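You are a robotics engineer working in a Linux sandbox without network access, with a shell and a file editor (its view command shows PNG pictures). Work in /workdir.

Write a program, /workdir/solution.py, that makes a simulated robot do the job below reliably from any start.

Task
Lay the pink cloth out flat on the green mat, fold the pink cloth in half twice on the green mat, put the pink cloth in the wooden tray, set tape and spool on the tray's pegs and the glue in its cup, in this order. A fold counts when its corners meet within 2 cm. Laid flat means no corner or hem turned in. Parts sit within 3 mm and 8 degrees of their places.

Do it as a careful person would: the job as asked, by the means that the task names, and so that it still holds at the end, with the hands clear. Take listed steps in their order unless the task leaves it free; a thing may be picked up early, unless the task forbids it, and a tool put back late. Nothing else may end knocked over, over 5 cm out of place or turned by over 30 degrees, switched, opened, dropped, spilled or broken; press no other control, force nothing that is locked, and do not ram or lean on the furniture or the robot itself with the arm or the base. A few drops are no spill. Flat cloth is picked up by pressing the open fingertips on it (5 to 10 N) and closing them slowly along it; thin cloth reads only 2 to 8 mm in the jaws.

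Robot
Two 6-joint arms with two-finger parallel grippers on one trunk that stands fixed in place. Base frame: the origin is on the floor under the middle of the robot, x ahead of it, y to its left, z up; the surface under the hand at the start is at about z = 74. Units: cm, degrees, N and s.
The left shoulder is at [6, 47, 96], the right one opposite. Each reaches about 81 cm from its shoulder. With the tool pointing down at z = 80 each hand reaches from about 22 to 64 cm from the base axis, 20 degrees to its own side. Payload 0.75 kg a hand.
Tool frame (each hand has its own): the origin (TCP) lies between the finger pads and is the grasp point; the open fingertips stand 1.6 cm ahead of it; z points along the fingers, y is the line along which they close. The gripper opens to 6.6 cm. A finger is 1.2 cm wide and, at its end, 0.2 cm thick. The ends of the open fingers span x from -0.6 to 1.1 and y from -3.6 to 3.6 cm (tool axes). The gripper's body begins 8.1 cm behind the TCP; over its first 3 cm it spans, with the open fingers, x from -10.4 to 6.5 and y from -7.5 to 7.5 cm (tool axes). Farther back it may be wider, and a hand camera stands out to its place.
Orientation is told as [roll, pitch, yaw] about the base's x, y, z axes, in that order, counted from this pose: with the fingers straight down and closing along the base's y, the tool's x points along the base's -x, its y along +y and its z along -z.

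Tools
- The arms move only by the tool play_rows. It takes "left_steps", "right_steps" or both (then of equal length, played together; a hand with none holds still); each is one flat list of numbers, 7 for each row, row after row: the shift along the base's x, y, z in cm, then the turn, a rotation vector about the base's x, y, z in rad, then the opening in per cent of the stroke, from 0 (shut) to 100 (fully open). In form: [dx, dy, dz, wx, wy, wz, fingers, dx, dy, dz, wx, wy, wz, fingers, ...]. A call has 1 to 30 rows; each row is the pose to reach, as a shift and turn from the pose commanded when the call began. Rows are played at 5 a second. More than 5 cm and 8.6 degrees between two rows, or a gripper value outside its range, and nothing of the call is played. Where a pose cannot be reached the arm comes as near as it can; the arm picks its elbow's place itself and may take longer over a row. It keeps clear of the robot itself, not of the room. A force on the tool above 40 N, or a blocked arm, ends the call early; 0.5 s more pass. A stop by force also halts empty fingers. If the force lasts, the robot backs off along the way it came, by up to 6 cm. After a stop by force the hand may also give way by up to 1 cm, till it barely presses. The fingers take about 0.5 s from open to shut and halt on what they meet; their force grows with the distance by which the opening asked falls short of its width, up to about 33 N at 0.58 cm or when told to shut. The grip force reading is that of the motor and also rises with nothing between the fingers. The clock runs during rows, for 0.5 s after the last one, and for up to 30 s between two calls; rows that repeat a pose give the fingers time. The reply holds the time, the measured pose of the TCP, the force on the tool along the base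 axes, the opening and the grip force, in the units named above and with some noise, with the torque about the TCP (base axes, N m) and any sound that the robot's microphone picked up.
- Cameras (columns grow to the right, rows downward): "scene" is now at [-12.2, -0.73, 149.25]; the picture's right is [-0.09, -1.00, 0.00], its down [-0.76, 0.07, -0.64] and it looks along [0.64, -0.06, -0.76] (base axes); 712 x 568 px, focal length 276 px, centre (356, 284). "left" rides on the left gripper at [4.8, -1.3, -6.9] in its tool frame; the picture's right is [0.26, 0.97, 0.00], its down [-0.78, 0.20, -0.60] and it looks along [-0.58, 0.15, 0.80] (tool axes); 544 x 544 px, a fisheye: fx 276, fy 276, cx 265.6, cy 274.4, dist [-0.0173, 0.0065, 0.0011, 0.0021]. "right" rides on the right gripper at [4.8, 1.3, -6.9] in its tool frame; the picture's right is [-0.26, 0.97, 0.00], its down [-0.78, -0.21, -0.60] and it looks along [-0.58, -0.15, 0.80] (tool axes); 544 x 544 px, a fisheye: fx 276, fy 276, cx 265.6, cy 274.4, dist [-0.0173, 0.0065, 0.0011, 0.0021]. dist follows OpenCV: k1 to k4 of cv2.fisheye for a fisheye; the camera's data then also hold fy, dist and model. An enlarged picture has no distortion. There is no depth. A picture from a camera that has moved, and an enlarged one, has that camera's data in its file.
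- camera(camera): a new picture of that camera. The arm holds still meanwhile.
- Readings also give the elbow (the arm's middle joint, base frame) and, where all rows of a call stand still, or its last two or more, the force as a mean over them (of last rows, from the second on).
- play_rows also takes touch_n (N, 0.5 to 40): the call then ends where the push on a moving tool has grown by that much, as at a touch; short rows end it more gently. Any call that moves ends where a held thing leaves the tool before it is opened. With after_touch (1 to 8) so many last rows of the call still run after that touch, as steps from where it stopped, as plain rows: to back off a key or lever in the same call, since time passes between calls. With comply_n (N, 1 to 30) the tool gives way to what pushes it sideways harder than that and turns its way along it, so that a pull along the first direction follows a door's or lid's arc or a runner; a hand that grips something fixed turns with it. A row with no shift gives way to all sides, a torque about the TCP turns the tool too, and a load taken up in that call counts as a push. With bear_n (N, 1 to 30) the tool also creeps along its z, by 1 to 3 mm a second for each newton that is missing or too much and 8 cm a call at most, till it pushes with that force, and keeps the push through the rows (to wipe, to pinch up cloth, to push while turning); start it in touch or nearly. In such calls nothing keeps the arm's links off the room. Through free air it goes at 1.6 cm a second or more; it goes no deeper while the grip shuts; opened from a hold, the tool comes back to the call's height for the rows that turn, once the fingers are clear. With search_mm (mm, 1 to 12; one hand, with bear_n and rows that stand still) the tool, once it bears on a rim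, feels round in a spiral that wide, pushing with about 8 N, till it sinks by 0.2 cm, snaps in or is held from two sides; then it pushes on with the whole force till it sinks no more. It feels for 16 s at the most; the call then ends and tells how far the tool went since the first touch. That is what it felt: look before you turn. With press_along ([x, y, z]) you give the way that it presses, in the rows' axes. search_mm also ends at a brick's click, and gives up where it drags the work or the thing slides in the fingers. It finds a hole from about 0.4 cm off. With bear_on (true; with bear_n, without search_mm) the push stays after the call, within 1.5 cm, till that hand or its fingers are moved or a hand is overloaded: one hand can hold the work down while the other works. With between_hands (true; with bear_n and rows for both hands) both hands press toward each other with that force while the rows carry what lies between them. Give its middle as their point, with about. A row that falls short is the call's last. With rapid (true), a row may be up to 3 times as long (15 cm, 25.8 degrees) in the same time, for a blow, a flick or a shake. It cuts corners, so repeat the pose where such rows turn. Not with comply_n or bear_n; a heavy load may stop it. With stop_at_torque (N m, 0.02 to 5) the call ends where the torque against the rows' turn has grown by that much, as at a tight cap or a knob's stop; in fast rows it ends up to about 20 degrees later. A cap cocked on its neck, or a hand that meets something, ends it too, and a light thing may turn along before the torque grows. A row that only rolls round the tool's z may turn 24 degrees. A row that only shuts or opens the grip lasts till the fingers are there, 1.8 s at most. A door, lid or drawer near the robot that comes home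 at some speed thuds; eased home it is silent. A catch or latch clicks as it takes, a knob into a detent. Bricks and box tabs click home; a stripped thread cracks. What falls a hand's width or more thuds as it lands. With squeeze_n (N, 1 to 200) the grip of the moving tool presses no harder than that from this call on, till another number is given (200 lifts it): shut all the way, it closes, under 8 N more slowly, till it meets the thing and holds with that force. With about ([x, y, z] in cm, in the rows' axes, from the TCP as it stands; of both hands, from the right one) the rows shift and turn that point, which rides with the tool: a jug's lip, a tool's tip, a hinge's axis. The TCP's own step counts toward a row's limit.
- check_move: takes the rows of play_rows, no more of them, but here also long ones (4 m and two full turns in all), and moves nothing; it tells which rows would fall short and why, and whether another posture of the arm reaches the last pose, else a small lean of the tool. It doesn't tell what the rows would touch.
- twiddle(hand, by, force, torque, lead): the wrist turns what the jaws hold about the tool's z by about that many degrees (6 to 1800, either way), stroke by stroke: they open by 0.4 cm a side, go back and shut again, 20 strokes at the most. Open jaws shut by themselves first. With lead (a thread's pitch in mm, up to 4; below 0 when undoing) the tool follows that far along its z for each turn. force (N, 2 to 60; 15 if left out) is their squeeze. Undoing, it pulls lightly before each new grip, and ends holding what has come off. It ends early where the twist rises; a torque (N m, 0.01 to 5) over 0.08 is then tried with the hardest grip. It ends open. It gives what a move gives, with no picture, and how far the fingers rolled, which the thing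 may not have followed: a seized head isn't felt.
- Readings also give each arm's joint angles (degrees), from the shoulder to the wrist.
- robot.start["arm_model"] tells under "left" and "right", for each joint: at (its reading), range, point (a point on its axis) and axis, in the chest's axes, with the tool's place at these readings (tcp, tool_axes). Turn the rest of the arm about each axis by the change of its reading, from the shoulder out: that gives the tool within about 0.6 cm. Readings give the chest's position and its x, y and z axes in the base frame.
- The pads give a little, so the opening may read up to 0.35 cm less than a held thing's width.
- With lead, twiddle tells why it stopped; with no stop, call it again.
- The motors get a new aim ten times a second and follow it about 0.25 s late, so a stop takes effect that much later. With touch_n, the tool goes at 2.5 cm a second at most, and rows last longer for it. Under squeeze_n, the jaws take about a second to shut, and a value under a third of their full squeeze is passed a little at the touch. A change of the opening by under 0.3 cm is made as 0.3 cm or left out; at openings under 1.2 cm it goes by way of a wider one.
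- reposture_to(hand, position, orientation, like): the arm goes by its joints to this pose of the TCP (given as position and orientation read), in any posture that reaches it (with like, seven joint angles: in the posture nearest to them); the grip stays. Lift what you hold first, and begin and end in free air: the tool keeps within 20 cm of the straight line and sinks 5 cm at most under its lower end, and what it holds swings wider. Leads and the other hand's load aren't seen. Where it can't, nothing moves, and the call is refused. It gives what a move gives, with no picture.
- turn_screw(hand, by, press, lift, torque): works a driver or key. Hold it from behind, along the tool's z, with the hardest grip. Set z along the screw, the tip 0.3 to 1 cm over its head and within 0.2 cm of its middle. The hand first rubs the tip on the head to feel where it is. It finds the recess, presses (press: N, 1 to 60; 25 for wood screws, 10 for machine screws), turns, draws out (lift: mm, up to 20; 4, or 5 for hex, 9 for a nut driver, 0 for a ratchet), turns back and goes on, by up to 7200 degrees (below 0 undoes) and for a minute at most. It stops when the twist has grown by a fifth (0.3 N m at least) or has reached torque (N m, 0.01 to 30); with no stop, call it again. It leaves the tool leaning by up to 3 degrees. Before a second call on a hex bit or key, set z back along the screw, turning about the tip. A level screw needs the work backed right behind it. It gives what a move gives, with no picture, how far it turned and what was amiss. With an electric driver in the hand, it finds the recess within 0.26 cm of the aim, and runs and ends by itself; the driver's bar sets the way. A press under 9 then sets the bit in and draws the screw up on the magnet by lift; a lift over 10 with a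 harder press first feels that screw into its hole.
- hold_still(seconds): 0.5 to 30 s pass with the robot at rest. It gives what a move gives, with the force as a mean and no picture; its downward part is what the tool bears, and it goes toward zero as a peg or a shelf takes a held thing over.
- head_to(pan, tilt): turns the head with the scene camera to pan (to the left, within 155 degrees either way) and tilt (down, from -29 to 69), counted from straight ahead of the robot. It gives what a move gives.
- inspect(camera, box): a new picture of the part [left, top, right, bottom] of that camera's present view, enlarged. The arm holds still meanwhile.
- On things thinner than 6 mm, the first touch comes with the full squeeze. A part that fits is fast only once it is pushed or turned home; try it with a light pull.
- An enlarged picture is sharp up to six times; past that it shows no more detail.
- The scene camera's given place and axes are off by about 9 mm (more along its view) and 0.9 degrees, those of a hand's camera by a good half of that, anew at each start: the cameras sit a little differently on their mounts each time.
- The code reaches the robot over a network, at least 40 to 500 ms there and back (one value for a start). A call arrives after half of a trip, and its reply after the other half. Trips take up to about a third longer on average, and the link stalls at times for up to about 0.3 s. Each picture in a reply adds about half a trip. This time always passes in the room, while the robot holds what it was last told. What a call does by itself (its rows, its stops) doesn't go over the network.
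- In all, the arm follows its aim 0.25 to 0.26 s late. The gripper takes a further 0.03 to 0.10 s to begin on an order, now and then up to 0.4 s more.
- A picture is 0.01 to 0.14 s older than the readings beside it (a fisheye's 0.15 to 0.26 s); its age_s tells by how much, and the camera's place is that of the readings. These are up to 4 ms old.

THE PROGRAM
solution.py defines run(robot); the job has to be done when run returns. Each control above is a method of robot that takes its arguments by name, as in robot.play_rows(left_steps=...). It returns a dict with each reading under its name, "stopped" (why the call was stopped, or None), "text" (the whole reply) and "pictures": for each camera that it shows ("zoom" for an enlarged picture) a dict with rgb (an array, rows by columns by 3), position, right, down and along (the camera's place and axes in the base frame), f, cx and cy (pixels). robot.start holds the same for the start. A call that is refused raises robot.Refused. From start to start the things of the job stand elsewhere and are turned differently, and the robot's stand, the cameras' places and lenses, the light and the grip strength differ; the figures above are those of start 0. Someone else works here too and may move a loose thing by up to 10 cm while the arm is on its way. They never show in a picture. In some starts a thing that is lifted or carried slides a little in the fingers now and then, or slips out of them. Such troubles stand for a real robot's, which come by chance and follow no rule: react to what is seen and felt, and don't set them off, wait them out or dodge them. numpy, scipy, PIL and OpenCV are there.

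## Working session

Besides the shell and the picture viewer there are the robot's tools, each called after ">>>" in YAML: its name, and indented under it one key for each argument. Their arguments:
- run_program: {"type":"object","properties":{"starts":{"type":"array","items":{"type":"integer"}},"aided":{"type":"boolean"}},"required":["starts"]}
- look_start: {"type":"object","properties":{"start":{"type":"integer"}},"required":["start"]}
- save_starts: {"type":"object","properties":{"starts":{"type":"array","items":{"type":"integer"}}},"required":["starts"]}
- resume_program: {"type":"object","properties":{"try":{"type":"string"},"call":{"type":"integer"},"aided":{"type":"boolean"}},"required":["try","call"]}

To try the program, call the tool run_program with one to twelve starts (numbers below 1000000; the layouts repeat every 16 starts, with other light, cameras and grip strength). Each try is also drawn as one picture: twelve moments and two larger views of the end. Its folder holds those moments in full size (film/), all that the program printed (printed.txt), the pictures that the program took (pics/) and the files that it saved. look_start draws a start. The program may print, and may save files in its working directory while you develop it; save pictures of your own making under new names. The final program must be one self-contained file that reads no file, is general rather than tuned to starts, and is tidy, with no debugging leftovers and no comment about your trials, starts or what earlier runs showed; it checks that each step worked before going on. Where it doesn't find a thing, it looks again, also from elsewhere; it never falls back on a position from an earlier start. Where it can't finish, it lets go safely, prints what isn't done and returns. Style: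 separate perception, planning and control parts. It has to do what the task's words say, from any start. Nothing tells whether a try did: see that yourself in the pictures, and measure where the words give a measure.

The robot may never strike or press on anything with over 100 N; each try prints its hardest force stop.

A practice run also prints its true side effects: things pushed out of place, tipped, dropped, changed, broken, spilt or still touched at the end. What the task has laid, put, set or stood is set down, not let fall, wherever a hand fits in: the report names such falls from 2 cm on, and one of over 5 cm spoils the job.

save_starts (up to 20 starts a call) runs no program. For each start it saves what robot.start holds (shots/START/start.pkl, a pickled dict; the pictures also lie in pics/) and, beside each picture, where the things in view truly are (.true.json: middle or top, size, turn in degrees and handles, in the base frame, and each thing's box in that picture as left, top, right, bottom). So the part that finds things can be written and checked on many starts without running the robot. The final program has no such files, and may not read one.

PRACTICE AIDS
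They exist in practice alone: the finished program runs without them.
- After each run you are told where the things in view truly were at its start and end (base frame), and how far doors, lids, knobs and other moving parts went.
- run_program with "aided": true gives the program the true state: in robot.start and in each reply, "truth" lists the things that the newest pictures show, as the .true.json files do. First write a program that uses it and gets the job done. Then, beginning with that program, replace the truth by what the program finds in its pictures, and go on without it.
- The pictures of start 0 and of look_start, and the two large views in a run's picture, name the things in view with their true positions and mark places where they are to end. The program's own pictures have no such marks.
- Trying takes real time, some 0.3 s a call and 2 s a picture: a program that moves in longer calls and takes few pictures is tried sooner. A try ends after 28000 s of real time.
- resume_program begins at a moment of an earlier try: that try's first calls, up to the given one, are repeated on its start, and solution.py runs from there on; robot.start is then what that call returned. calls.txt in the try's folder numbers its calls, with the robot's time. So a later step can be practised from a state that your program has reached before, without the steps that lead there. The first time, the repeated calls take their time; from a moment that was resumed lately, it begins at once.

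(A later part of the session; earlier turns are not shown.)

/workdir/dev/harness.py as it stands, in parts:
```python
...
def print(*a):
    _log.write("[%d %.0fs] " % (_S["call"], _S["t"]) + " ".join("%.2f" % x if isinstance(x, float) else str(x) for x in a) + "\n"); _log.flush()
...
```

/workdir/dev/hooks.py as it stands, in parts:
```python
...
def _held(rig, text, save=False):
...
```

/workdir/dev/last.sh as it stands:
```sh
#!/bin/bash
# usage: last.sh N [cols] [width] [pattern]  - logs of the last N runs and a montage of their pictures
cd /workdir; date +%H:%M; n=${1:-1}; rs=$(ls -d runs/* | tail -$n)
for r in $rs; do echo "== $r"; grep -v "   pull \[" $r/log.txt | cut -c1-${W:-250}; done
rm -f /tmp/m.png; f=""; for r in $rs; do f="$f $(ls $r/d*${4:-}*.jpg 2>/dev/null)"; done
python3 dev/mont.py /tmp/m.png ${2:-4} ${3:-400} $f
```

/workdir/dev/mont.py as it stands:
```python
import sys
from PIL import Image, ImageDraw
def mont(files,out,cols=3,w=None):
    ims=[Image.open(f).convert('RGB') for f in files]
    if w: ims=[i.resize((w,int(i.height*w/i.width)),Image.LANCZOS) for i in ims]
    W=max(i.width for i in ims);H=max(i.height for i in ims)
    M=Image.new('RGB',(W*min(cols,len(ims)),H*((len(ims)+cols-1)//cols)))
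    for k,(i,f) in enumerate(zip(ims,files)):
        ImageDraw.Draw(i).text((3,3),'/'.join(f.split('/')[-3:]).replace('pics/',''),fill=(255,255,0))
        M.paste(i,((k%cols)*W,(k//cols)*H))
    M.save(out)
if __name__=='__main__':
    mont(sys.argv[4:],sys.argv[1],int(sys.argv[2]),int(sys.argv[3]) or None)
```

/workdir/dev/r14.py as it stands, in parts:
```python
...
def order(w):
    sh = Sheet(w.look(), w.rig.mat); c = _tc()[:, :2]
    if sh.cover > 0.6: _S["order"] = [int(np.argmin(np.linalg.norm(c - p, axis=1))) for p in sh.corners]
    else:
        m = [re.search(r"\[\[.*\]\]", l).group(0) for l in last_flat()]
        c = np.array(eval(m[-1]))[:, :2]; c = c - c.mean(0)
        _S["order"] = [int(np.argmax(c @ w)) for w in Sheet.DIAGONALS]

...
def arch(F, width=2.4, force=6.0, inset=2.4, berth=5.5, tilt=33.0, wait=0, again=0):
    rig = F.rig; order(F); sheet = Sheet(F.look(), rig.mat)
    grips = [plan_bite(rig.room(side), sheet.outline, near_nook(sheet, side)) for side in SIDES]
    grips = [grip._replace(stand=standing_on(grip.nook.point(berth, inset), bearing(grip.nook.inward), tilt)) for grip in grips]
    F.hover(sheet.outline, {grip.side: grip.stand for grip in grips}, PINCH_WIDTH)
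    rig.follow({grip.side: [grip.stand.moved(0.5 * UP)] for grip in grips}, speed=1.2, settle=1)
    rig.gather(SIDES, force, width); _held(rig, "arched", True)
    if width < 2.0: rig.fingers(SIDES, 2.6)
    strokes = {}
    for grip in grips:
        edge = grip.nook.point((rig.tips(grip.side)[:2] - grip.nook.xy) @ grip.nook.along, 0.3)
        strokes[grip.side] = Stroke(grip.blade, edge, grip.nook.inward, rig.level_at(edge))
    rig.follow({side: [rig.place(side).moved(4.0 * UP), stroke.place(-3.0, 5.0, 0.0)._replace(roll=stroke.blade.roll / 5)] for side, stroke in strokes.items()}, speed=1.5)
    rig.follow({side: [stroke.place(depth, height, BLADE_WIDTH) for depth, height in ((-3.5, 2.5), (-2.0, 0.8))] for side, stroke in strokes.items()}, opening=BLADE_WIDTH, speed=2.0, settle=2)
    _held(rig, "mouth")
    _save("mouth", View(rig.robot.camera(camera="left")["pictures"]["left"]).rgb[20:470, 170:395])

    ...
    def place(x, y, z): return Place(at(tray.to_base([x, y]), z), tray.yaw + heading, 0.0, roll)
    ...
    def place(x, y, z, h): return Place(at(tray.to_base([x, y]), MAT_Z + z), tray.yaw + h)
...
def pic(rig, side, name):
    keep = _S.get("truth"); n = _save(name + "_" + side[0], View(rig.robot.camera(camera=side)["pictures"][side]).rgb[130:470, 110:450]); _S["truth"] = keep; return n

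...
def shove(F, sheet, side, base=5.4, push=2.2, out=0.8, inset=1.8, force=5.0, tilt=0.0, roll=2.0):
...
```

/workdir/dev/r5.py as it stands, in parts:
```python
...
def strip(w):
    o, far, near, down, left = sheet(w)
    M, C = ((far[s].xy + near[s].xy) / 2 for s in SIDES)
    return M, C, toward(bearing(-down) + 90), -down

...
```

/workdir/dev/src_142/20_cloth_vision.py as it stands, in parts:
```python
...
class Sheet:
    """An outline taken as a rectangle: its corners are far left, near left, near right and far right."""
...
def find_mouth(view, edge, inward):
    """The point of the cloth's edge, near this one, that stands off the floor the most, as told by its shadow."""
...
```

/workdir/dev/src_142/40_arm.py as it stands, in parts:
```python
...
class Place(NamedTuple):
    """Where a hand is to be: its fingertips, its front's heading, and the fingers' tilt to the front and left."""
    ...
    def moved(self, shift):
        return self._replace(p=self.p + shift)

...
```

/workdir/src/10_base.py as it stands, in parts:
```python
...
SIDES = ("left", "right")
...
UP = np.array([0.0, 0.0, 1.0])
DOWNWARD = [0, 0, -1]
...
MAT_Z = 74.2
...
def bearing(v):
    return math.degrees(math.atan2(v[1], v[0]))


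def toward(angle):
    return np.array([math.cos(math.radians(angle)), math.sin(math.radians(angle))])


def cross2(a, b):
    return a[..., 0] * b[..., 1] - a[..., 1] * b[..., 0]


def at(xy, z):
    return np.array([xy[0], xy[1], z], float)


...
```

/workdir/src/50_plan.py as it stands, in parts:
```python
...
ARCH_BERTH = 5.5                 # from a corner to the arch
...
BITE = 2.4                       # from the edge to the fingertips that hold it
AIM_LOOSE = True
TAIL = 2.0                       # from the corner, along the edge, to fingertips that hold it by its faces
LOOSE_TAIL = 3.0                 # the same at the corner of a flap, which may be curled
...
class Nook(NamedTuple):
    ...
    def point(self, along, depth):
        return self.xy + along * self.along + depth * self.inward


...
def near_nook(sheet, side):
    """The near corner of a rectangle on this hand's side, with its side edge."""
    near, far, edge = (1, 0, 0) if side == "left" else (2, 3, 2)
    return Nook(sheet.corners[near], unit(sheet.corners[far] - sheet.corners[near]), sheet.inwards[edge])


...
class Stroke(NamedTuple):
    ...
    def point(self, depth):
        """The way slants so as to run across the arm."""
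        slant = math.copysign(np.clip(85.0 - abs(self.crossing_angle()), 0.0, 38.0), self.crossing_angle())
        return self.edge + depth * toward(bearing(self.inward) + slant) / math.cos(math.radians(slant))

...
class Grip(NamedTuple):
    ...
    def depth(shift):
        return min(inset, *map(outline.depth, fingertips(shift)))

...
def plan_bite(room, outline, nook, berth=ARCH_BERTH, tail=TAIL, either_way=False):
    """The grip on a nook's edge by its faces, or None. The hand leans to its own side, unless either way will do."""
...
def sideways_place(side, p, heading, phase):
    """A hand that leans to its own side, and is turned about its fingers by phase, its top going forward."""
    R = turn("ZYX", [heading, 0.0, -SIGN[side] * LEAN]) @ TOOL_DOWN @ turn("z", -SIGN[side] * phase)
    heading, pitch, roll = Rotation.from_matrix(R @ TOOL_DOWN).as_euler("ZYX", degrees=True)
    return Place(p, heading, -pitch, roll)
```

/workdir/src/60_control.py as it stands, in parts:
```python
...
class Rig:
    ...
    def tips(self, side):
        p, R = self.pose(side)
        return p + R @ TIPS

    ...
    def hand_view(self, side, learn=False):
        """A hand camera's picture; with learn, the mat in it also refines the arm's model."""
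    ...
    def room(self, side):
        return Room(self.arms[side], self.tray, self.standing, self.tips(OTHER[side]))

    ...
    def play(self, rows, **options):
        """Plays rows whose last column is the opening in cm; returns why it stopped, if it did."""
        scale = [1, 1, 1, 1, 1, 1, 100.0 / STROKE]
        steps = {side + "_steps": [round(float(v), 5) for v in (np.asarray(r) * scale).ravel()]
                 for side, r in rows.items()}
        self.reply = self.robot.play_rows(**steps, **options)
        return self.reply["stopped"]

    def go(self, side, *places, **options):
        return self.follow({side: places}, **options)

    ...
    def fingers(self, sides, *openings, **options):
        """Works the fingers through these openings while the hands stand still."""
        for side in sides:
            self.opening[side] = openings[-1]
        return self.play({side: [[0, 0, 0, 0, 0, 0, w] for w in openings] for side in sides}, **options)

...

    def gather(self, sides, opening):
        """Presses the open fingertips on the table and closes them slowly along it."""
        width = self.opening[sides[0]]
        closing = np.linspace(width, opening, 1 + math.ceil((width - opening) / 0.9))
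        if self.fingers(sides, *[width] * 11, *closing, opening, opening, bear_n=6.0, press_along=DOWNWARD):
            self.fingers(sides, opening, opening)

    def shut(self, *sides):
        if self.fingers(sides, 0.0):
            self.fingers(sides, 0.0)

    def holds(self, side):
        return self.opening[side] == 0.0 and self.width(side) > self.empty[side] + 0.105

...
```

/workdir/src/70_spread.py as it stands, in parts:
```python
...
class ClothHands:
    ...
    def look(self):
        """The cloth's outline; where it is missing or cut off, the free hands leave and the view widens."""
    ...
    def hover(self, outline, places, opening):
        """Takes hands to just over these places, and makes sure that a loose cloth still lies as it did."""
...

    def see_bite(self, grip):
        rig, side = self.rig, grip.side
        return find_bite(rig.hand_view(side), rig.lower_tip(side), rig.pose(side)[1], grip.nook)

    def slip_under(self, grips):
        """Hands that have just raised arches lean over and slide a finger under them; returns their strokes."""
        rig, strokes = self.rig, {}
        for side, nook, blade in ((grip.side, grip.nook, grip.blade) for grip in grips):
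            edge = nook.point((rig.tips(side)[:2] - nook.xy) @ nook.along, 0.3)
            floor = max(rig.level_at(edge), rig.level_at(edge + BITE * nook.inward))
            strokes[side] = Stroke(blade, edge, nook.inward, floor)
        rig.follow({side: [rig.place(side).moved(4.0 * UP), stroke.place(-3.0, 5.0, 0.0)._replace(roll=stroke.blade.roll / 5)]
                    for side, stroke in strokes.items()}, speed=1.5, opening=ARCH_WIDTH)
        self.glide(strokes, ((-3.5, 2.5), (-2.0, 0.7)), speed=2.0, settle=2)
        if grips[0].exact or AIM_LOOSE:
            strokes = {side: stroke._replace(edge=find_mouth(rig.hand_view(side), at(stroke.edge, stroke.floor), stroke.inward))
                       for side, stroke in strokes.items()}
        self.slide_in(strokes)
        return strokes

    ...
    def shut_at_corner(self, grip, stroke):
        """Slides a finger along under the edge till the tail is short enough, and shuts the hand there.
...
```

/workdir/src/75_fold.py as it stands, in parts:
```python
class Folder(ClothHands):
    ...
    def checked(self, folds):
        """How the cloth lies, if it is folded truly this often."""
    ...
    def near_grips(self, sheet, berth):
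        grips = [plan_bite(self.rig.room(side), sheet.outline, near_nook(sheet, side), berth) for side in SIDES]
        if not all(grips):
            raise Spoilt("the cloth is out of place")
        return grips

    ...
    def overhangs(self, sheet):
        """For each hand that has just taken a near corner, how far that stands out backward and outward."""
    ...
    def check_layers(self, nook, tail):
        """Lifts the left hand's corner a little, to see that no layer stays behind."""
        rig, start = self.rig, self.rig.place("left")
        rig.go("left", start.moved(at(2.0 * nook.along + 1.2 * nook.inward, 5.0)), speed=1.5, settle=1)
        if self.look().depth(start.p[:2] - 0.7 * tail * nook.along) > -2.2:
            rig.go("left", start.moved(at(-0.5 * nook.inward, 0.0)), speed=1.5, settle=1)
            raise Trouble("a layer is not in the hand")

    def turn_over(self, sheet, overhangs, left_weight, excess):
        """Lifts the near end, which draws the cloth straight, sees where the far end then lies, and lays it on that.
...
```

```bash
cd /workdir; cp -r src dev/src_145; grep -h "folded?" runs/1[2-4]*/log.txt | sed -e 's/diag.*dents/dents/' -e 's/ext.*TRUE/TRUE/' -e 's/^\[[0-9]* [0-9]*s\] *folded? //' | awk '!s[$0]++' | grep "^2" | cut -c1-230; echo; for r in runs/145_start*; do echo $r; grep -h "folded? 1" $r/log.txt | sed -e 's/diag.*dents/dents/' -e 's/ext.*TRUE/TRUE/' -e 's/folded? //' | cut -c1-230; done
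```

```text
2 flaw 0.43 cover 0.244 sides [16.73 17.53 17.43 17.43] dents [0.18 0.03 0.09 0.13] cham [0.71 0.29 0.31 0.23] TRUE gap 2.4 far-near L [-0.5 -0.6  0.1] R [ 0.6 -0.5  0. ] L-R [ 1.8 -0.8  0.1]
2 flaw 0.58 cover 0.247 sides [17.68 17.57 17.19 17.13] dents [0.07 0.1  0.09 0.22] cham [0.61 0.67 0.6  0.08] TRUE gap 2.6 far-near L [-1.  -2.1  0.4] R [0.8 0.2 0. ] L-R [1.  0.7 0.2]
2 flaw 1.78 cover 0.258 sides [18.44 18.88 16.5  18.  ] dents [0.17 0.51 0.37 0.43] cham [0.54 1.38 0.92 0.83] TRUE gap 2.6 far-near L [-0.3 -2.5  0.3] R [0.5 0.3 0. ] L-R [1.2 0.7 0.2]
2 flaw 0.89 cover 0.246 sides [17.99 17.57 17.05 17.1 ] dents [0.12 0.21 0.1  0.13] cham [0.75 0.96 0.68 0.31] TRUE gap 17.2 far-near L [-16.6  -4.4   1. ] R [ 0.9 -0.6  0. ] L-R [-7.9 -2.6  0.7]
2 flaw 10.17 cover 0.252 sides [20.06 27.27 16.95 13.3 ] dents [0.19 2.12 1.42 0.16] cham [0.54 3.43 7.37 1.34] TRUE gap 20.0 far-near L [ -4.8 -19.4   0.8] R [1.1 0.4 0. ] L-R [-1.7 -9.5  0.6]
2 flaw 7.75 rough 0.05 cover 0.273 sides [13.16 17.7  18.72 24.85] dents [0.13 0.13 0.15 1.03] cham [0.46 0.07 0.11 2.31] TRUE gap 11.3 far-near L [-0.4  0.3  2.2] R [ 1.5 -0.6 -0.1] L-R [  2.5 -10.4   1. ]
2 flaw 0.35 rough 0.00 cover 0.244 sides [17.31 17.34 17.21 17.45] dents [0.08 0.1  0.04 0.16] cham [0.53 0.22 0.32 0.11] TRUE gap 1.5 far-near L [-1.  -0.4  0.2] R [ 1.  -0.6  0. ] L-R [-0.5  0.1  0.2]
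2 flaw 0.38 rough 0.01 cover 0.241 sides [17.18 17.25 17.39 17.17] dents [0.07 0.14 0.07 0.17] cham [0.27 0.46 0.31 0.29] TRUE gap 1.6 far-near L [-0.1 -1.1  0.1] R [ 0.9  0.8 -0.1] L-R [-0.3 -0.4  0.2]
2 flaw 3.19 rough 0.19 cover 0.268 sides [18.59 20.29 17.02 17.7 ] dents [0.11 0.2  0.42 0.31] cham [1.12 0.57 2.23 0.01] TRUE gap 3.7 far-near L [ 0.8 -3.5  0.1] R [ 0.3  0.4 -0.1] L-R [ 0.7 -1.6  0.2]
2 flaw 1.08 rough 0.11 cover 0.238 sides [16.7  18.14 16.52 17.48] dents [0.13 0.13 0.03 0.2 ] cham [0.37 0.75 0.1  1.17] TRUE gap 1.4 far-near L [-0.9  0.1  0.1] R [ 1.  -0.5  0. ] L-R [-0.5  0.   0.2]
2 flaw 1.71 rough 0.10 cover 0.249 sides [16.88 17.3  18.81 17.14] dents [0.32 0.13 0.14 0.27] cham [1.09 0.46 0.73 0.2 ] TRUE gap 2.0 far-near L [-0.6 -1.3  0. ] R [0.5 1.  0. ] L-R [-0.4 -0.6  0.1]
2 flaw 3.00 rough 0.09 cover 0.277 sides [17.33 20.1  19.02 18.17] dents [0.15 0.67 0.26 0.42] cham [0.05 1.31 0.85 0.91] TRUE gap 3.8 far-near L [-1.3 -2.7 -0.1] R [0.4 1.  0. ] L-R [-0.7 -1.6  0.1]
2 flaw 1.99 rough 0.10 cover 0.205 sides [14.35 16.19 15.82 17.99] dents [0.3  0.72 0.03 0.15] cham [0.8  0.7  0.22 0.29] TRUE gap 2.6 far-near L [ 2.6  0.4 -0.3] R [-0.5  0.9 -0.1] L-R [-0.7  0.1  0. ]
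2 flaw 2.83 rough 0.06 cover 0.243 sides [18.08 19.93 16.08 15.47] dents [0.06 0.28 0.43 0.41] cham [ 0.34  0.79  1.44 -0.58] TRUE gap 2.2 far-near L [-0.6  2.1 -0.3] R [-0.9 -0.6 -0.2] L-R [ 0.1 -0.7  0.1]
2 flaw 6.86 rough 0.09 cover 0.286 sides [12.62 17.45 20.71 23.96] dents [0.05 0.06 0.1  1.09] cham [ 0.24 -0.02  0.17  2.73] TRUE gap 10.8 far-near L [-1.1  0.5 -0.2] R [ 1.4  0.4 -1.4] L-R [ 4.6 -9.  -0.6]
2 flaw 1.12 rough 0.03 cover 0.251 sides [17.13 18.11 18.22 16.87] dents [0.18 0.12 0.19 0.39] cham [ 0.16  0.62  0.86 -0.25] TRUE gap 2.8 far-near L [1.  1.6 1. ] R [-0.3 -1.  -0.3] L-R [-1.  -1.   0.9]
2 flaw 2.06 rough 0.19 cover 0.240 sides [16.09 17.49 16.27 19.16] dents [0.03 0.02 0.21 0.33] cham [0.76 0.19 0.05 0.65] TRUE gap 1.9 far-near L [ 0.3 -0.2  0.1] R [-0.1  1.1 -0.4] L-R [-0.4 -1.2  0.2]
2 flaw 0.63 rough 0.01 cover 0.250 sides [17.14 17.73 17.49 17.49] dents [0.04 0.21 0.11 0.24] cham [0.55 0.28 0.72 0.11] TRUE gap 1.3 far-near L [-0.8  0.3  0.6] R [ 1.  -0.6  0. ] L-R [-0.2  0.   0.3]
2 flaw 0.61 rough 0.01 cover 0.241 sides [16.21 17.61 17.14 17.71] dents [0.04 0.06 0.08 0.3 ] cham [0.89 0.35 0.15 0.37] TRUE gap 2.2 far-near L [-0.8  0.2  0.3] R [ 1.  -1.3  0.4] L-R [ 0.7 -0.5  0.6]
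2 flaw 0.85 rough 0.07 cover 0.231 sides [15.86 17.33 16.4  17.8 ] dents [0.21 0.05 0.06 0.44] cham [0.42 0.08 0.26 0.98] TRUE gap 1.8 far-near L [ 1.2 -1.   0.1] R [1.6 0.6 0.1] L-R [0.4 0.3 0.1]
2 flaw 0.51 rough 0.03 cover 0.238 sides [16.69 17.48 16.7  17.29] dents [0.11 0.18 0.1  0.24] cham [0.38 0.28 0.07 0.21] TRUE gap 2.8 far-near L [-1.1 -1.1  2.2] R [ 0.4  0.2 -0.1] L-R [ 0.8 -1.2  1. ]
2 flaw 1.48 rough 0.08 cover 0.250 sides [17.49 18.22 15.66 18.58] dents [0.24 0.18 0.23 0.25] cham [0.98 0.32 0.4  0.37] TRUE gap 2.3 far-near L [-0.1  1.9  0. ] R [ 1.2 -0.8 -0.1] L-R [ 1.2 -0.1  0.1]
2 flaw 0.67 rough 0.11 cover 0.236 sides [15.89 17.56 17.6  17.31] dents [0.09 0.17 0.05 0.47] cham [0.74 0.17 0.28 1.03] TRUE gap 4.9 far-near L [-0.7 -2.4 -2. ] R [-0.2  0.3 -0.1] L-R [-1.6 -3.2  1.1]

runs/145_start0
[164 357s]   1 flaw 0.38 rough 0.03 cover 0.484 sides [17.48 34.77 16.85 34.57] dents [0.09 0.16 0.1  0.28] cham [0.22 0.3  0.27 0.18] TRUE gap 2.6 far-near L [-0.3  0.7  0.2] R [ 1.7 -0.3 -1.9]
[171 380s]   1 flaw 0.41 rough 0.02 cover 0.492 sides [34.57 17.3  35.09 17.11] dents [0.26 0.13 0.14 0.26] cham [0.74 0.48 0.36 0.23] TRUE gap 2.5 far-near L [-0.7 -0.2  0.2] R [ 0.4  1.6 -1.9]
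[197 428s]   1 flaw 1.77 rough 0.06 cover 0.468 sides [36.29 16.1  31.91 17.57] dents [0.14 0.35 0.38 0.22] cham [0.89 1.42 0.59 0.23] TRUE gap 2.4 far-near L [-0.2  0.   0. ] R [ 0.4  1.7 -1.7]
runs/145_start1
[345 744s]   1 flaw 0.78 rough 0.04 cover 0.498 sides [17.55 35.23 16.96 35.29] dents [0.09 0.22 0.09 0.15] cham [1.4  0.3  0.03 0.69] TRUE gap 2.1 far-near L [-1.9 -0.2 -0.4] R [2.1 0.3 0. ]
[352 764s]   1 flaw 1.01 rough 0.03 cover 0.495 sides [34.72 17.41 35.05 17.71] dents [0.23 0.1  0.09 0.2 ] cham [1.01 1.82 0.33 0.08] TRUE gap 2.0 far-near L [ 0.2 -1.8 -0.5] R [-0.3  2.   0. ]
runs/145_start10
[156 301s]   1 flaw 0.23 rough 0.02 cover 0.494 sides [17.21 35.33 17.21 34.69] dents [0.09 0.1  0.11 0.24] cham [0.08 0.24 0.38 0.22] TRUE gap 0.8 far-near L [ 0.3 -0.3 -0.1] R [ 0.8  0.2 -0.1]
[163 322s]   1 flaw 0.61 rough 0.00 cover 0.495 sides [35.09 17.28 35.71 17.07] dents [0.19 0.12 0.11 0.28] cham [0.49 0.72 0.34 0.15] TRUE gap 0.7 far-near L [0.6 0.3 0.1] R [ 0.2  0.7 -0.1]
runs/145_start12
[166 337s]   1 flaw 0.39 rough 0.02 cover 0.497 sides [17.32 35.46 17.47 34.41] dents [0.06 0.05 0.05 0.34] cham [0.41 0.14 0.19 0.44] TRUE gap 1.1 far-near L [ 0.5  0.9 -0.1] R [ 1.  -0.5 -0.1]
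[173 358s]   1 flaw 1.00 rough 0.02 cover 0.506 sides [34.95 17.41 36.1  17.4 ] dents [0.19 0.12 0.02 0.19] cham [0.63 0.44 0.31 0.07] TRUE gap 1.1 far-near L [-0.9  0.5  0. ] R [ 0.   1.1 -0.1]
[192 394s]   1 flaw 1.22 rough 0.02 cover 0.469 sides [33.95 14.91 34.29 17.98] dents [0.26 0.21 0.4  0.18] cham [0.78 0.6  0.28 0.3 ] TRUE gap 3.0 far-near L [1.8 2.4 0.4] R [-0.1  0.7  0. ]
runs/145_start14
runs/145_start15
[207 456s]   1 flaw 0.50 rough 0.01 cover 0.492 sides [17.57 35.29 17.09 34.2 ] dents [0.03 0.12 0.05 0.41] cham [-0.02  0.37  0.2   0.3 ] TRUE gap 0.8 far-near L [ 0.4  0.  -0.7] R [0.6 0.3 0.1]
[214 478s]   1 flaw 0.52 rough 0.01 cover 0.494 sides [34.44 17.62 35.55 16.97] dents [0.26 0.2  0.2  0.15] cham [0.1  0.52 0.45 0.07] TRUE gap 0.9 far-near L [ 0.1  0.5 -0.7] R [-0.1  0.6  0. ]
[240 529s]   1 flaw 1.86 rough 0.05 cover 0.451 sides [34.75 13.76 33.43 18.1 ] dents [0.13 0.44 0.31 0.13] cham [0.36 1.18 0.31 0.62] TRUE gap 0.7 far-near L [ 0.4  0.5 -0.3] R [0.1 0.5 0. ]
runs/145_start2
[144 282s]   1 flaw 0.78 rough 0.06 cover 0.466 sides [16.15 34.34 16.9  35.19] dents [0.4  1.17 0.11 0.2 ] cham [0.86 0.23 1.15 0.2 ] TRUE gap 0.9 far-near L [ 0.3  0.6 -0.1] R [ 0.7  0.5 -0.1]
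[151 304s]   1 flaw 0.69 rough 0.02 cover 0.476 sides [35.79 16.38 34.1  17.2 ] dents [0.12 0.36 0.97 0.22] cham [0.74 0.85 0.38 0.28] TRUE gap 0.6 far-near L [-0.5  0.3 -0.1] R [-0.2  0.1 -0.1]
[323 640s]   1 flaw 0.40 rough 0.04 cover 0.499 sides [17.35 35.22 17.5  34.95] dents [0.07 0.16 0.04 0.21] cham [0.29 0.44 0.1  0.56] TRUE gap 1.1 far-near L [-0.4  1.   0.3] R [ 0.3 -0.2 -0.1]
[330 661s]   1 flaw 0.52 rough 0.02 cover 0.499 sides [34.97 17.5  35.62 17.32] dents [0.13 0.11 0.18 0.13] cham [0.55 0.65 0.34 0.19] TRUE gap 1.0 far-near L [-0.9 -0.1  0.3] R [ 0.3  0.3 -0.1]
[356 706s]   1 flaw 2.11 rough 0.08 cover 0.455 sides [34.15 13.3  34.44 18.35] dents [0.21 0.41 0.09 0.16] cham [ 0.85  0.36 -0.19  0.44] TRUE gap 1.3 far-near L [-0.9 -0.9  0. ] R [ 0.3  0.3 -0.1]
runs/145_start3
runs/145_start4
[310 630s]   1 flaw 0.58 rough 0.02 cover 0.488 sides [17.34 35.28 16.45 35.08] dents [0.03 0.75 0.2  0.31] cham [0.41 0.56 1.05 0.73] TRUE gap 1.6 far-near L [-0.4  0.3 -0.1] R [ 1.3  0.5 -0.7]
[317 650s]   1 flaw 0.49 rough 0.01 cover 0.495 sides [35.25 17.46 35.28 16.89] dents [0.18 0.06 0.32 0.39] cham [0.83 0.31 0.38 0.89] TRUE gap 1.5 far-near L [-0.3 -0.2  0. ] R [-0.2  1.3 -0.8]
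[348 697s]   1 flaw 0.80 rough 0.03 cover 0.470 sides [34.2  15.66 35.03 17.38] dents [0.33 0.72 0.45 0.23] cham [ 0.77 -0.15  0.45  1.23] TRUE gap 1.2 far-near L [ 0.2  0.4 -0.1] R [ 0.6  0.6 -0.8]
[379 742s]   1 flaw 1.14 rough 0.04 cover 0.464 sides [33.96 15.05 34.77 17.5 ] dents [0.28 0.55 0.54 0.26] cham [0.8  0.32 0.45 1.42] TRUE gap 1.1 far-near L [0.3 0.4 0. ] R [ 0.7  0.5 -0.7]
runs/145_start5
[392 816s]   1 flaw 0.58 rough 0.04 cover 0.486 sides [17.42 35.64 16.54 34.43] dents [0.1  0.42 0.01 0.61] cham [0.57 0.97 0.68 1.05] TRUE gap 1.8 far-near L [ 0.7  0.3 -0.1] R [-0.7 -1.7  0. ]
[399 838s]   1 flaw 0.71 rough 0.05 cover 0.485 sides [34.24 17.21 34.4  17.41] dents [0.31 0.51 0.23 0.18] cham [1.27 0.55 0.41 0.41] TRUE gap 2.0 far-near L [-0.3  0.8 -0.1] R [ 1.7 -1.   0. ]
[430 891s]   1 flaw 0.76 rough 0.04 cover 0.480 sides [34.86 16.13 34.3  17.61] dents [0.25 0.14 0.25 0.25] cham [ 1.36  0.56 -0.31  0.31] TRUE gap 2.0 far-near L [0.8 1.3 0.1] R [ 1.7 -1.1  0. ]
[463 955s]   1 flaw 1.26 rough 0.05 cover 0.465 sides [33.97 14.83 33.86 17.91] dents [0.14 0.67 0.34 0.15] cham [1.42 0.21 0.36 0.5 ] TRUE gap 2.0 far-near L [-0.4 -0.1 -0.1] R [ 1.8 -0.8  0. ]
runs/145_start7
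[232 483s]   1 flaw 0.37 rough 0.01 cover 0.494 sides [17.3  35.2  17.2  34.59] dents [0.05 0.25 0.06 0.11] cham [-0.07  0.64  0.14  0.31] TRUE gap 0.9 far-near L [ 0.7 -0.4  0.2] R [ 0.5  0.2 -0.7]
[239 504s]   1 flaw 0.49 rough 0.01 cover 0.493 sides [34.5  17.24 35.59 16.99] dents [0.09 0.22 0.09 0.13] cham [0.32 0.45 0.43 0.06] TRUE gap 0.9 far-near L [0.5 0.7 0.2] R [-0.1  0.4 -0.6]
[269 552s]   1 flaw 2.13 rough 0.04 cover 0.455 sides [34.91 13.26 33.97 18.04] dents [0.32 0.41 0.16 0.09] cham [0.58 0.49 0.68 0.36] TRUE gap 1.2 far-near L [0.9 0.7 0.2] R [ 0.3  0.2 -0.4]
runs/145_start9
```

```bash
cd /workdir; ls runs/149_start2; python3 dev/mont.py /tmp/m.png 4 400 runs/149_start2/d*.jpg runs/147_start2/d*.jpg
```

```text
calls.txt
d003_shoved_l.jpg
d004_mouth_l.jpg
d005_shoved_r.jpg
film
film.png
log.txt
pics
printed.txt
solution.py
state.pkl
```

View /tmp/m.png

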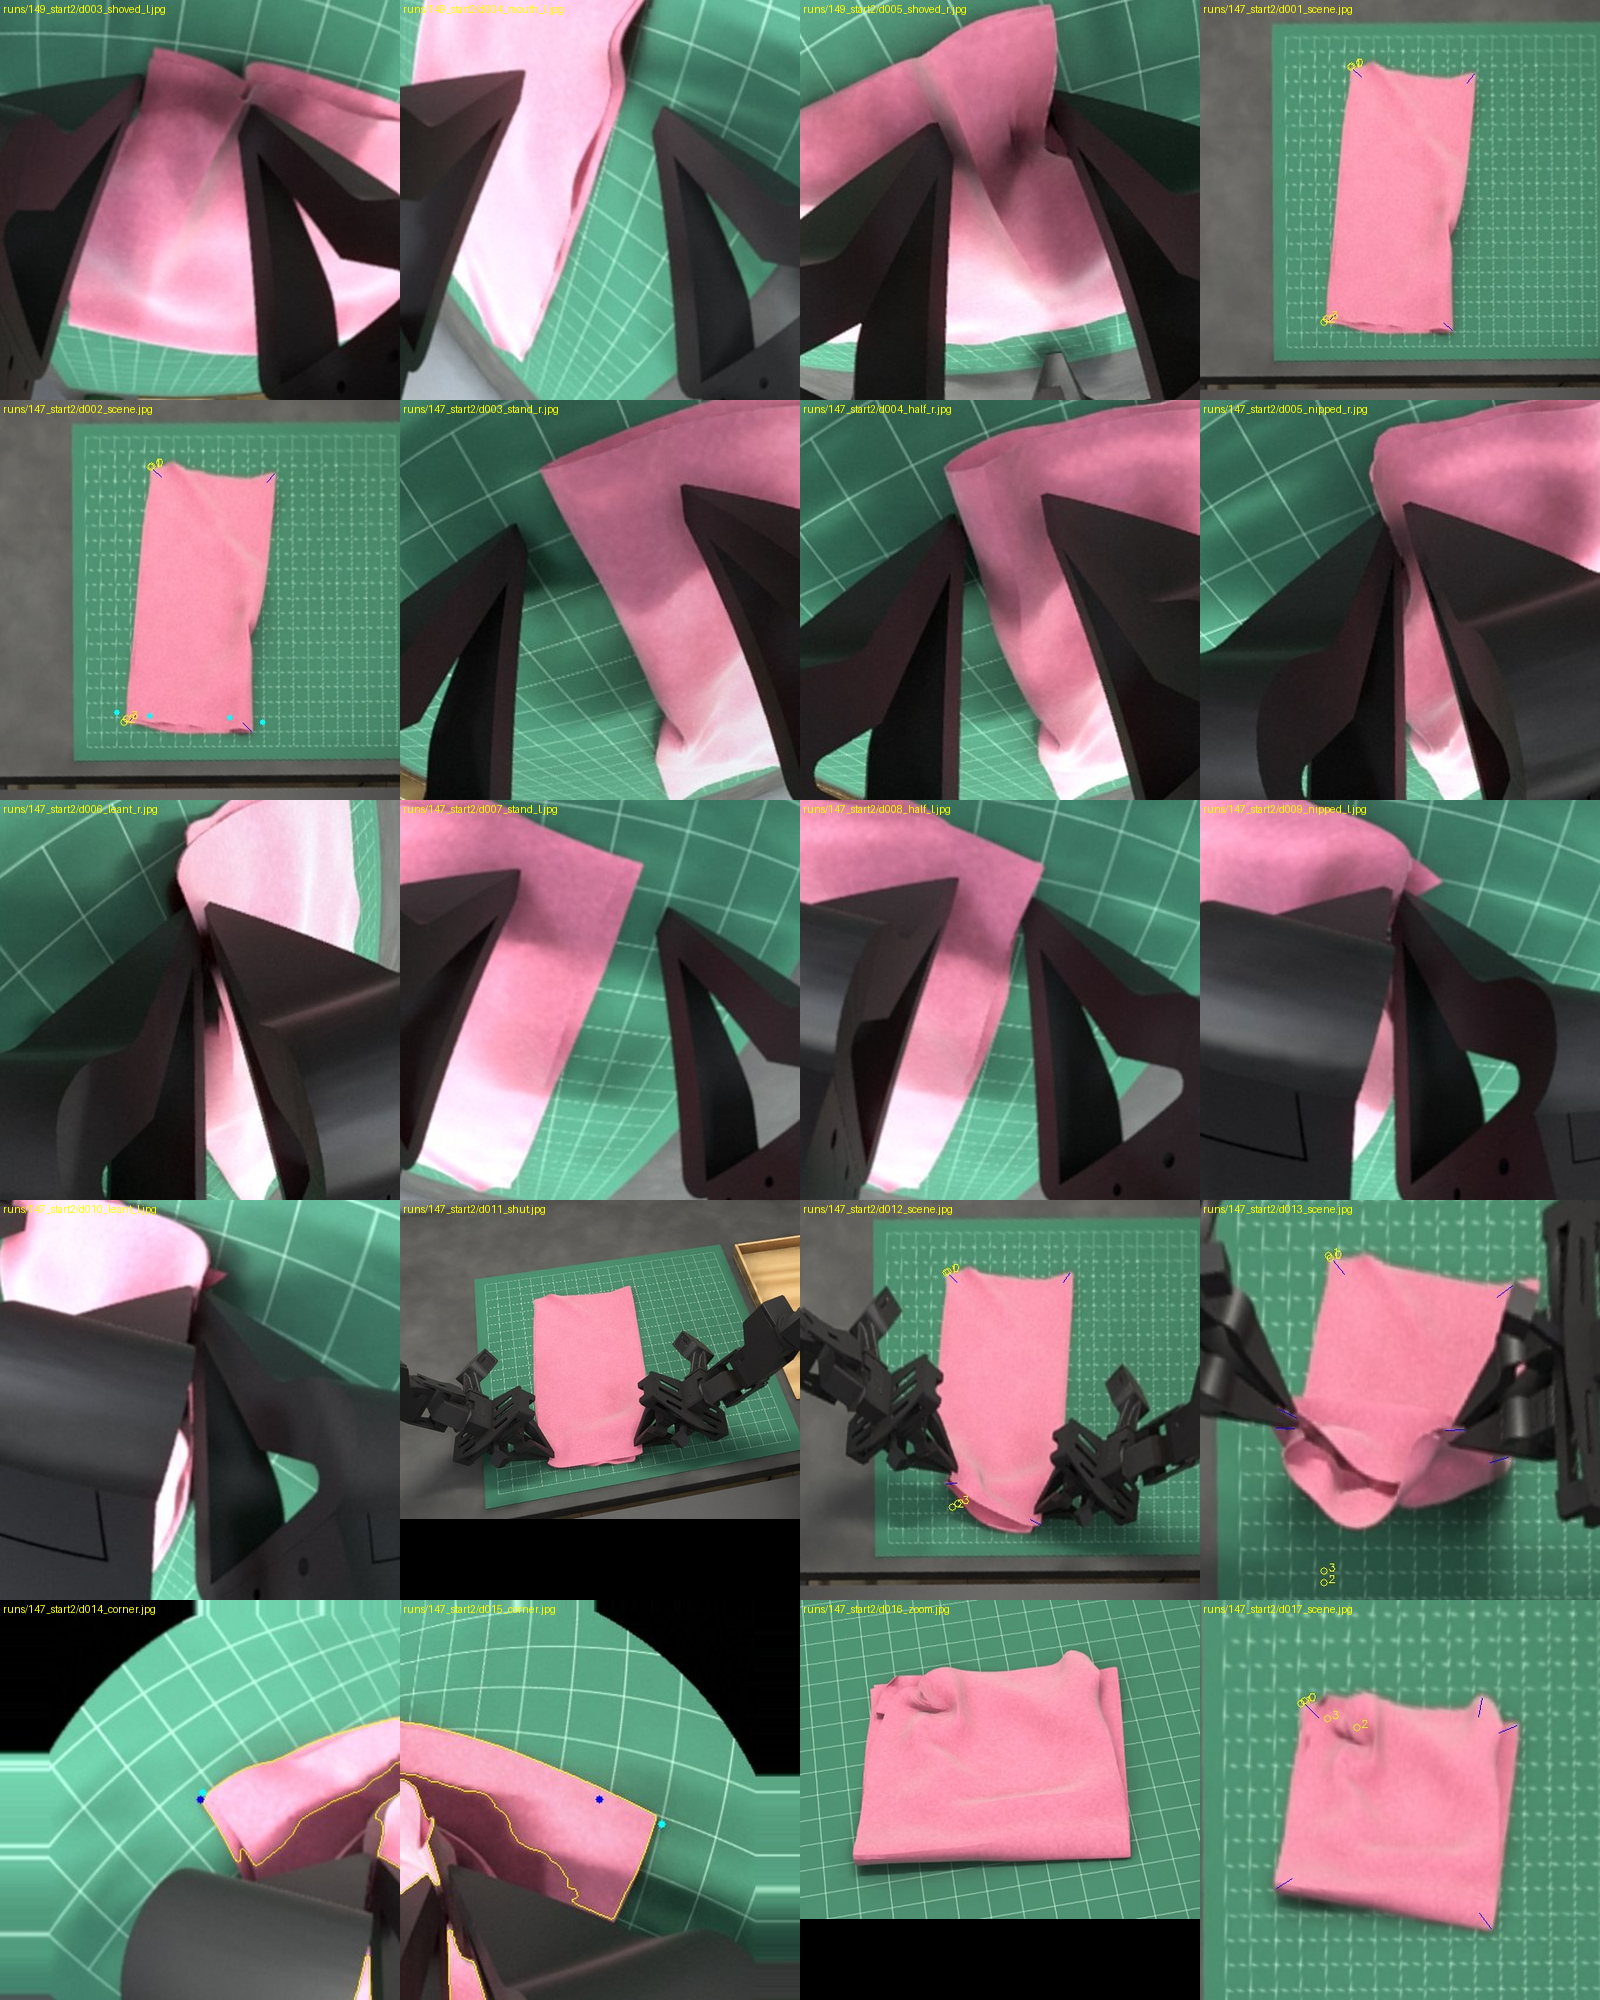

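```bash
cd /workdir; python3 - <<'E'
import re
p='src/60_control.py'; s=open(p).read()
a=s.index("    def gather(self"); b=s.index("    def shut(self")
s=s[:a]+'''    def gather(self, sides, opening, way=(0.0, 0.0)):
        """Presses the open fingertips on the table and closes them slowly along it; with a way, only one moves."""
        width = self.opening[sides[0]]
        closing = np.linspace(width, opening, 1 + math.ceil((width - opening) / 0.9))
        rows = [[*np.multiply(way, (width - w) / 2), 0, 0, 0, 0, w] for w in (*[width] * 11, *closing, opening, opening)]
        self.opening.update(dict.fromkeys(sides, opening))
        if self.play(dict.fromkeys(sides, rows), bear_n=6.0, press_along=DOWNWARD):
            self.fingers(sides, opening, opening)

'''+s[b:]
open(p,'w').write(s)
p='src/70_spread.py'; s=open(p).read()
s=s.replace('''    def see_bite(self, grip):''','''    def shove(self, outline, side, edge, way, heading, depth, opening):
        """One fingertip pins the cloth this deep inside an edge; the other, on the mat, pushes the edge toward it.

        Unlike a pinch, that raises all layers.
        """
        rig, width = self.rig, depth + 1.0
        roll = math.copysign(2.5, cross2(toward(heading), way))
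        stand = Place(at(edge + (depth - width / 2 - outline.depth(edge)) * way, MAT_Z), heading, 0.0, roll)
        self.hover(outline, {side: stand}, width)
        rig.go(side, stand.moved(0.6 * UP), speed=1.2, settle=1)
        rig.gather([side], opening, way)

    def see_bite(self, grip):''')
open(p,'w').write(s)
E
cat >> dev/r14.py <<'E'

def open_corner(F, strip, base=5.4, end=1.8, inset=1.8, side="left"):
    rig = F.rig
    grip = plan_bite(rig.room(side), strip.outline, near_nook(strip, side)); nook = grip.nook
    F.shove(strip.outline, side, nook.point(0.0, inset), nook.along, bearing(nook.inward), base, end); pic(rig, side, "shoved")
    r = F.shut_at_corner(grip, F.slip_under([grip])[side]); print("  open corner", r, rig.width(side)); pic(rig, side, "shut"); _held(rig, "shut")
    return r

def crease_corner(F, strip, deep=1.7, tail=1.8):
    rig, side = F.rig, "right"; nook = near_nook(strip, side)
    F.shove(strip.outline, side, nook.point(tail, 0.0), nook.inward, bearing(nook.along), deep, 0.0); pic(rig, side, "nipped")
    rig.go(side, rig.place(side).moved(1.0 * UP), sideways_place(side, at(rig.tips(side), MAT_Z + 1.3), bearing(nook.along), 0.0), speed=1.0, may_stop=True)
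    pic(rig, side, "leant"); print("  crease", rig.width(side))
    return rig.holds(side)

def exp_new(F, fold=True, deep=1.7, tail=1.8, **k):
    rig = F.rig; order(F); strip = Sheet(F.look(), rig.mat)
    if not open_corner(F, strip, **k) or not fold: return
    if not crease_corner(F, strip, deep, tail): return
    o = F.overhangs(strip)
    F.check_layers(near_nook(strip, "left"), o[0][0])
    F.turn_over(strip, o, 0.8, (0.6, 0.0)); F.checked(2)
E
echo "145 exp_new(F)" > dev/queue; dev/build.sh r14
```

```text
(no output)
```

>>> resume_program:
  try: "145_start2"
  call: 151
  aided: true

```text
start 2: the program ran to its end; ended at 346 s after 26 calls; force stops 0; side effects: kit cloth is still touched; picture: runs/150_start2/film.png
truly, at the start (base frame, cm): pink cloth middle [48.4, 31.3, 76.6], its own corners [[42.0, 41.1, 74.6], [41.3, 31.9, 75.2], [39.2, 21.7, 75.8], [56.8, 34.5, 74.1]], 26% lying open; green mat top [49.0, -10.0, 74.2], turned -90.0 degrees; wooden tray top [56.0, -47.0, 74.5], turned -90.0 degrees; narrow green tape roll middle [30.1, -37.9, 74.8], turned 178.0 degrees; copper wire spool middle [27.9, -45.9, 76.0], turned -173.0 degrees; small white glue bottle middle [29.2, -61.4, 78.7], turned -124.0 degrees; wooden tray middle [51.5, -47.0, 75.7], turned -90.0 degrees
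truly, at the end (base frame, cm): pink cloth middle [47.3, -4.4, 74.5], its own corners [[65.4, 2.4, 74.4], [65.2, 2.5, 74.3], [30.9, 3.3, 75.3], [30.7, 4.1, 76.3]], 47% lying open; green mat top [49.0, -10.0, 74.2], turned -90.0 degrees; narrow green tape roll middle [30.1, -37.9, 74.8], turned 178.0 degrees; copper wire spool middle [27.9, -45.9, 76.0], turned -173.0 degrees; small white glue bottle middle [29.2, -61.4, 78.7], turned -124.0 degrees; wooden tray middle [51.5, -47.0, 75.7], turned -90.0 degrees
```

```bash
cd /workdir; dev/last.sh 1 5 360
```

```text
09:40
== runs/150_start2
[1 305s] 145 exp_new(F) 09:39:06
[2 305s]   look d001_scene.jpg cover 0.48 [[65.7, 2.1, 74.4], [65.5, 2.2, 74.3], [31.1, 5.8, 74.3], [31.6, 5.5, 74.4]] 0.48
[3 305s]   look d002_scene.jpg cover 0.48 [[65.7, 2.1, 74.4], [65.5, 2.2, 74.3], [31.1, 5.8, 74.3], [31.6, 5.5, 74.4]] 0.48
[11 325s]      mouth d004_mouth.jpg aside -1.9 depth 0.3
[13 330s]      slid [('l', -40, array([-0.08, -0.02,  0.41]))]
[14 330s]      bite left d005_bite.jpg cover 0.1 tail 1.5 true tail 1.5 out 1.1 z 1.2 tipz 0.41 want 2.30
[16 331s]      bite left d006_bite.jpg cover 0.1 tail 1.4 true tail 1.6 out 1.1 z 1.2 tipz 0.67 want 2.30
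[18 334s]   open corner True 0.17
[20 334s]   HELD shut  corner-tips [-1.5  1.7  1.1] [ 33.   45.8 -28.2] tips [32.2  3.   1.1] [ 32.3 -42.6  28.3] far [30.9  4.1  1.1] [65.1  3.3  0. ] [0.17, 0.0]
[25 346s]    STOP stopped in row 4 (right hand): the held thing left the tool; the commanded pose is now the measured one
[26 346s]   crease 0.00
[26 346s] 09:40:32
[26 346s] real time 88
```

View /tmp/m.png

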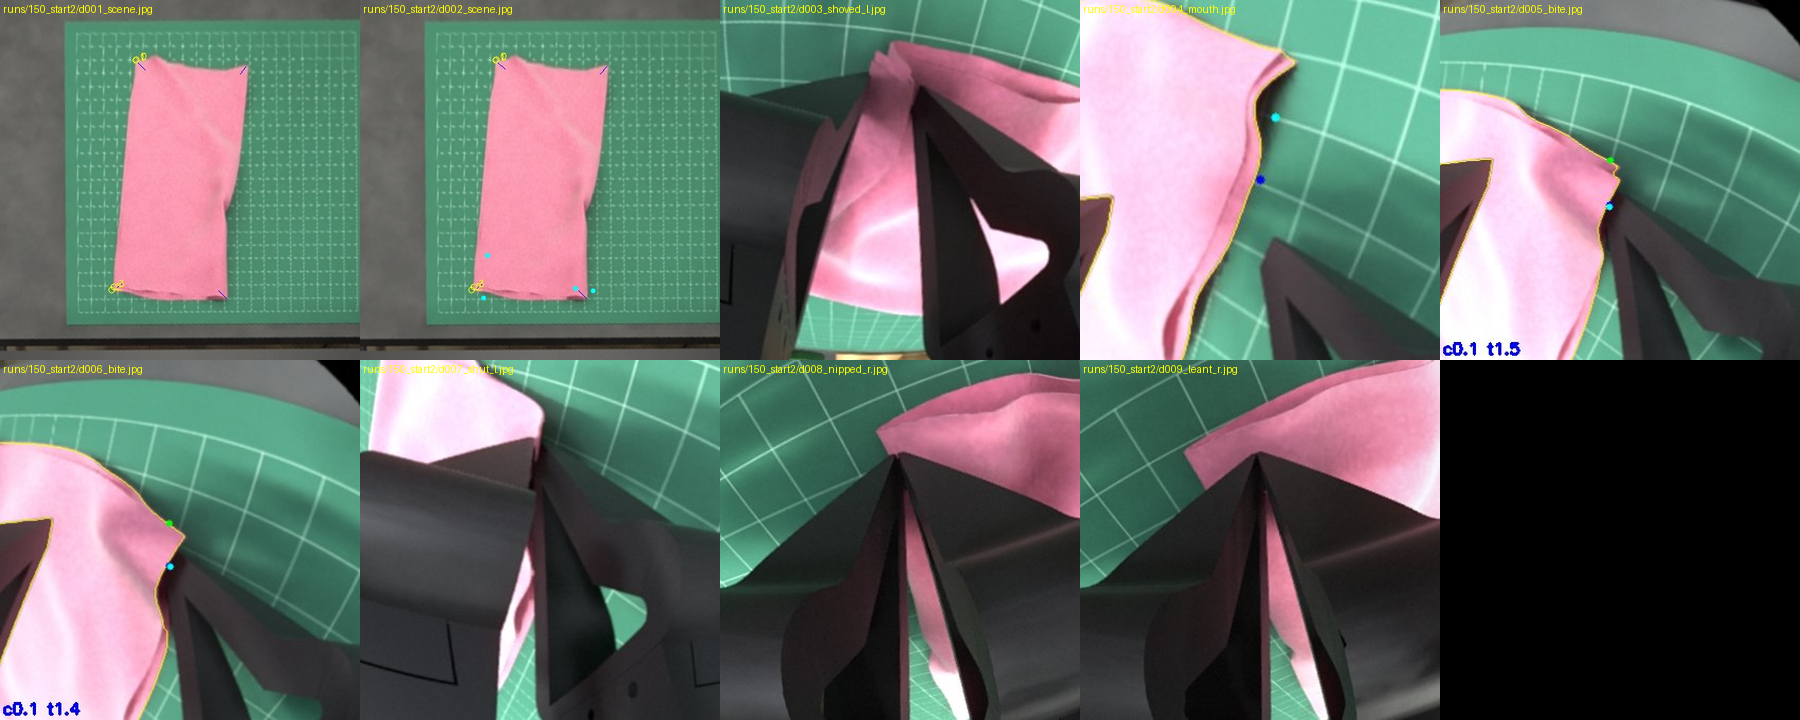

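```bash
cd /workdir; python3 - <<'E'
p='src/70_spread.py'; s=open(p).read()
s=s.replace('''    def slip_under(self, grips):
        """Hands that have just raised arches lean over and slide a finger under them; returns their strokes."""''','''    def slip_under(self, grips, lead=0.0):
        """Hands that have just raised arches lean over and slide a finger under them; returns their strokes.

        The lead keeps the finger that much farther from the corner than the arch's top.
        """''')
s=s.replace('''        if grips[0].exact or AIM_LOOSE:
            strokes = {side: stroke._replace(edge=find_mouth(rig.hand_view(side), at(stroke.edge, stroke.floor), stroke.inward))
                       for side, stroke in strokes.items()}
''','''        for grip in grips:
            stroke = strokes[grip.side]
            mouth = find_mouth(rig.hand_view(grip.side), at(stroke.edge, stroke.floor), stroke.inward)
            strokes[grip.side] = stroke._replace(edge=mouth + lead * grip.nook.along)
''')
open(p,'w').write(s)
p='src/50_plan.py'; s=open(p).read()
s=s.replace("AIM_LOOSE = True\n","")
open(p,'w').write(s)
E
cat >> dev/r14.py <<'E'

def open_corner(F, strip, grip, base=5.4, end=1.8, inset=1.8, lead=0.9):
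    rig, side, nook = F.rig, grip.side, grip.nook
    F.shove(strip.outline, side, nook.point(0.0, inset), nook.along, bearing(nook.inward), base, end); pic(rig, side, "shoved")
    r = F.shut_at_corner(grip, F.slip_under([grip], lead)[side]); print("  open corner", r, rig.width(side)); _held(rig, "shut")
    return r

def exp_new(F, fold=True, sides=SIDES, **k):
    rig = F.rig; order(F); strip = Sheet(F.look(), rig.mat)
    grips = dict(zip(SIDES, F.near_grips(strip, ARCH_BERTH)))
    if not all([open_corner(F, strip, grips[s], **k) for s in sides]) or not fold: return
    o = F.overhangs(strip)
    F.check_layers(near_nook(strip, "left"), o[0][0])
    F.turn_over(strip, o, 0.8, (0.6, 0.0)); F.checked(2)
E
echo "145 exp_new(F)" > dev/queue; dev/build.sh r14
```

```text
(no output)
```

>>> resume_program:
  try: "145_start2"
  call: 151
  aided: true

```text
start 2: the program ran to its end; ended at 331 s after 14 calls; force stops 0; side effects: kit cloth is still touched; picture: runs/151_start2/film.png
truly, at the start (base frame, cm): pink cloth middle [48.4, 31.3, 76.6], its own corners [[42.0, 41.1, 74.6], [41.3, 31.9, 75.2], [39.2, 21.7, 75.8], [56.8, 34.5, 74.1]], 26% lying open; green mat top [49.0, -10.0, 74.2], turned -90.0 degrees; wooden tray top [56.0, -47.0, 74.5], turned -90.0 degrees; narrow green tape roll middle [30.1, -37.9, 74.8], turned 178.0 degrees; copper wire spool middle [27.9, -45.9, 76.0], turned -173.0 degrees; small white glue bottle middle [29.2, -61.4, 78.7], turned -124.0 degrees; wooden tray middle [51.5, -47.0, 75.7], turned -90.0 degrees
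truly, at the end (base frame, cm): pink cloth middle [46.9, -4.4, 74.5], its own corners [[64.7, 2.9, 74.4], [64.6, 3.0, 74.3], [30.9, 4.5, 74.3], [30.8, 4.3, 74.3]], 48% lying open; green mat top [49.0, -10.0, 74.2], turned -90.0 degrees; wooden tray top [56.0, -47.0, 74.5], turned -90.0 degrees; narrow green tape roll middle [30.1, -37.9, 74.8], turned 178.0 degrees; copper wire spool middle [27.9, -45.9, 76.0], turned -173.0 degrees; small white glue bottle middle [29.2, -61.4, 78.7], turned -124.0 degrees; wooden tray middle [51.5, -47.0, 75.7], turned -90.0 degrees
EXC    ~~~~~~~~~~~~^^^^^^^^^^^^^^
  File "solution.py", line 2567, in g
    if after: after(r, *a, **k)
              ~~~~~^^^^^^^^^^^^
TypeError: <lambda>() takes 3 positional arguments but 4 were given
```

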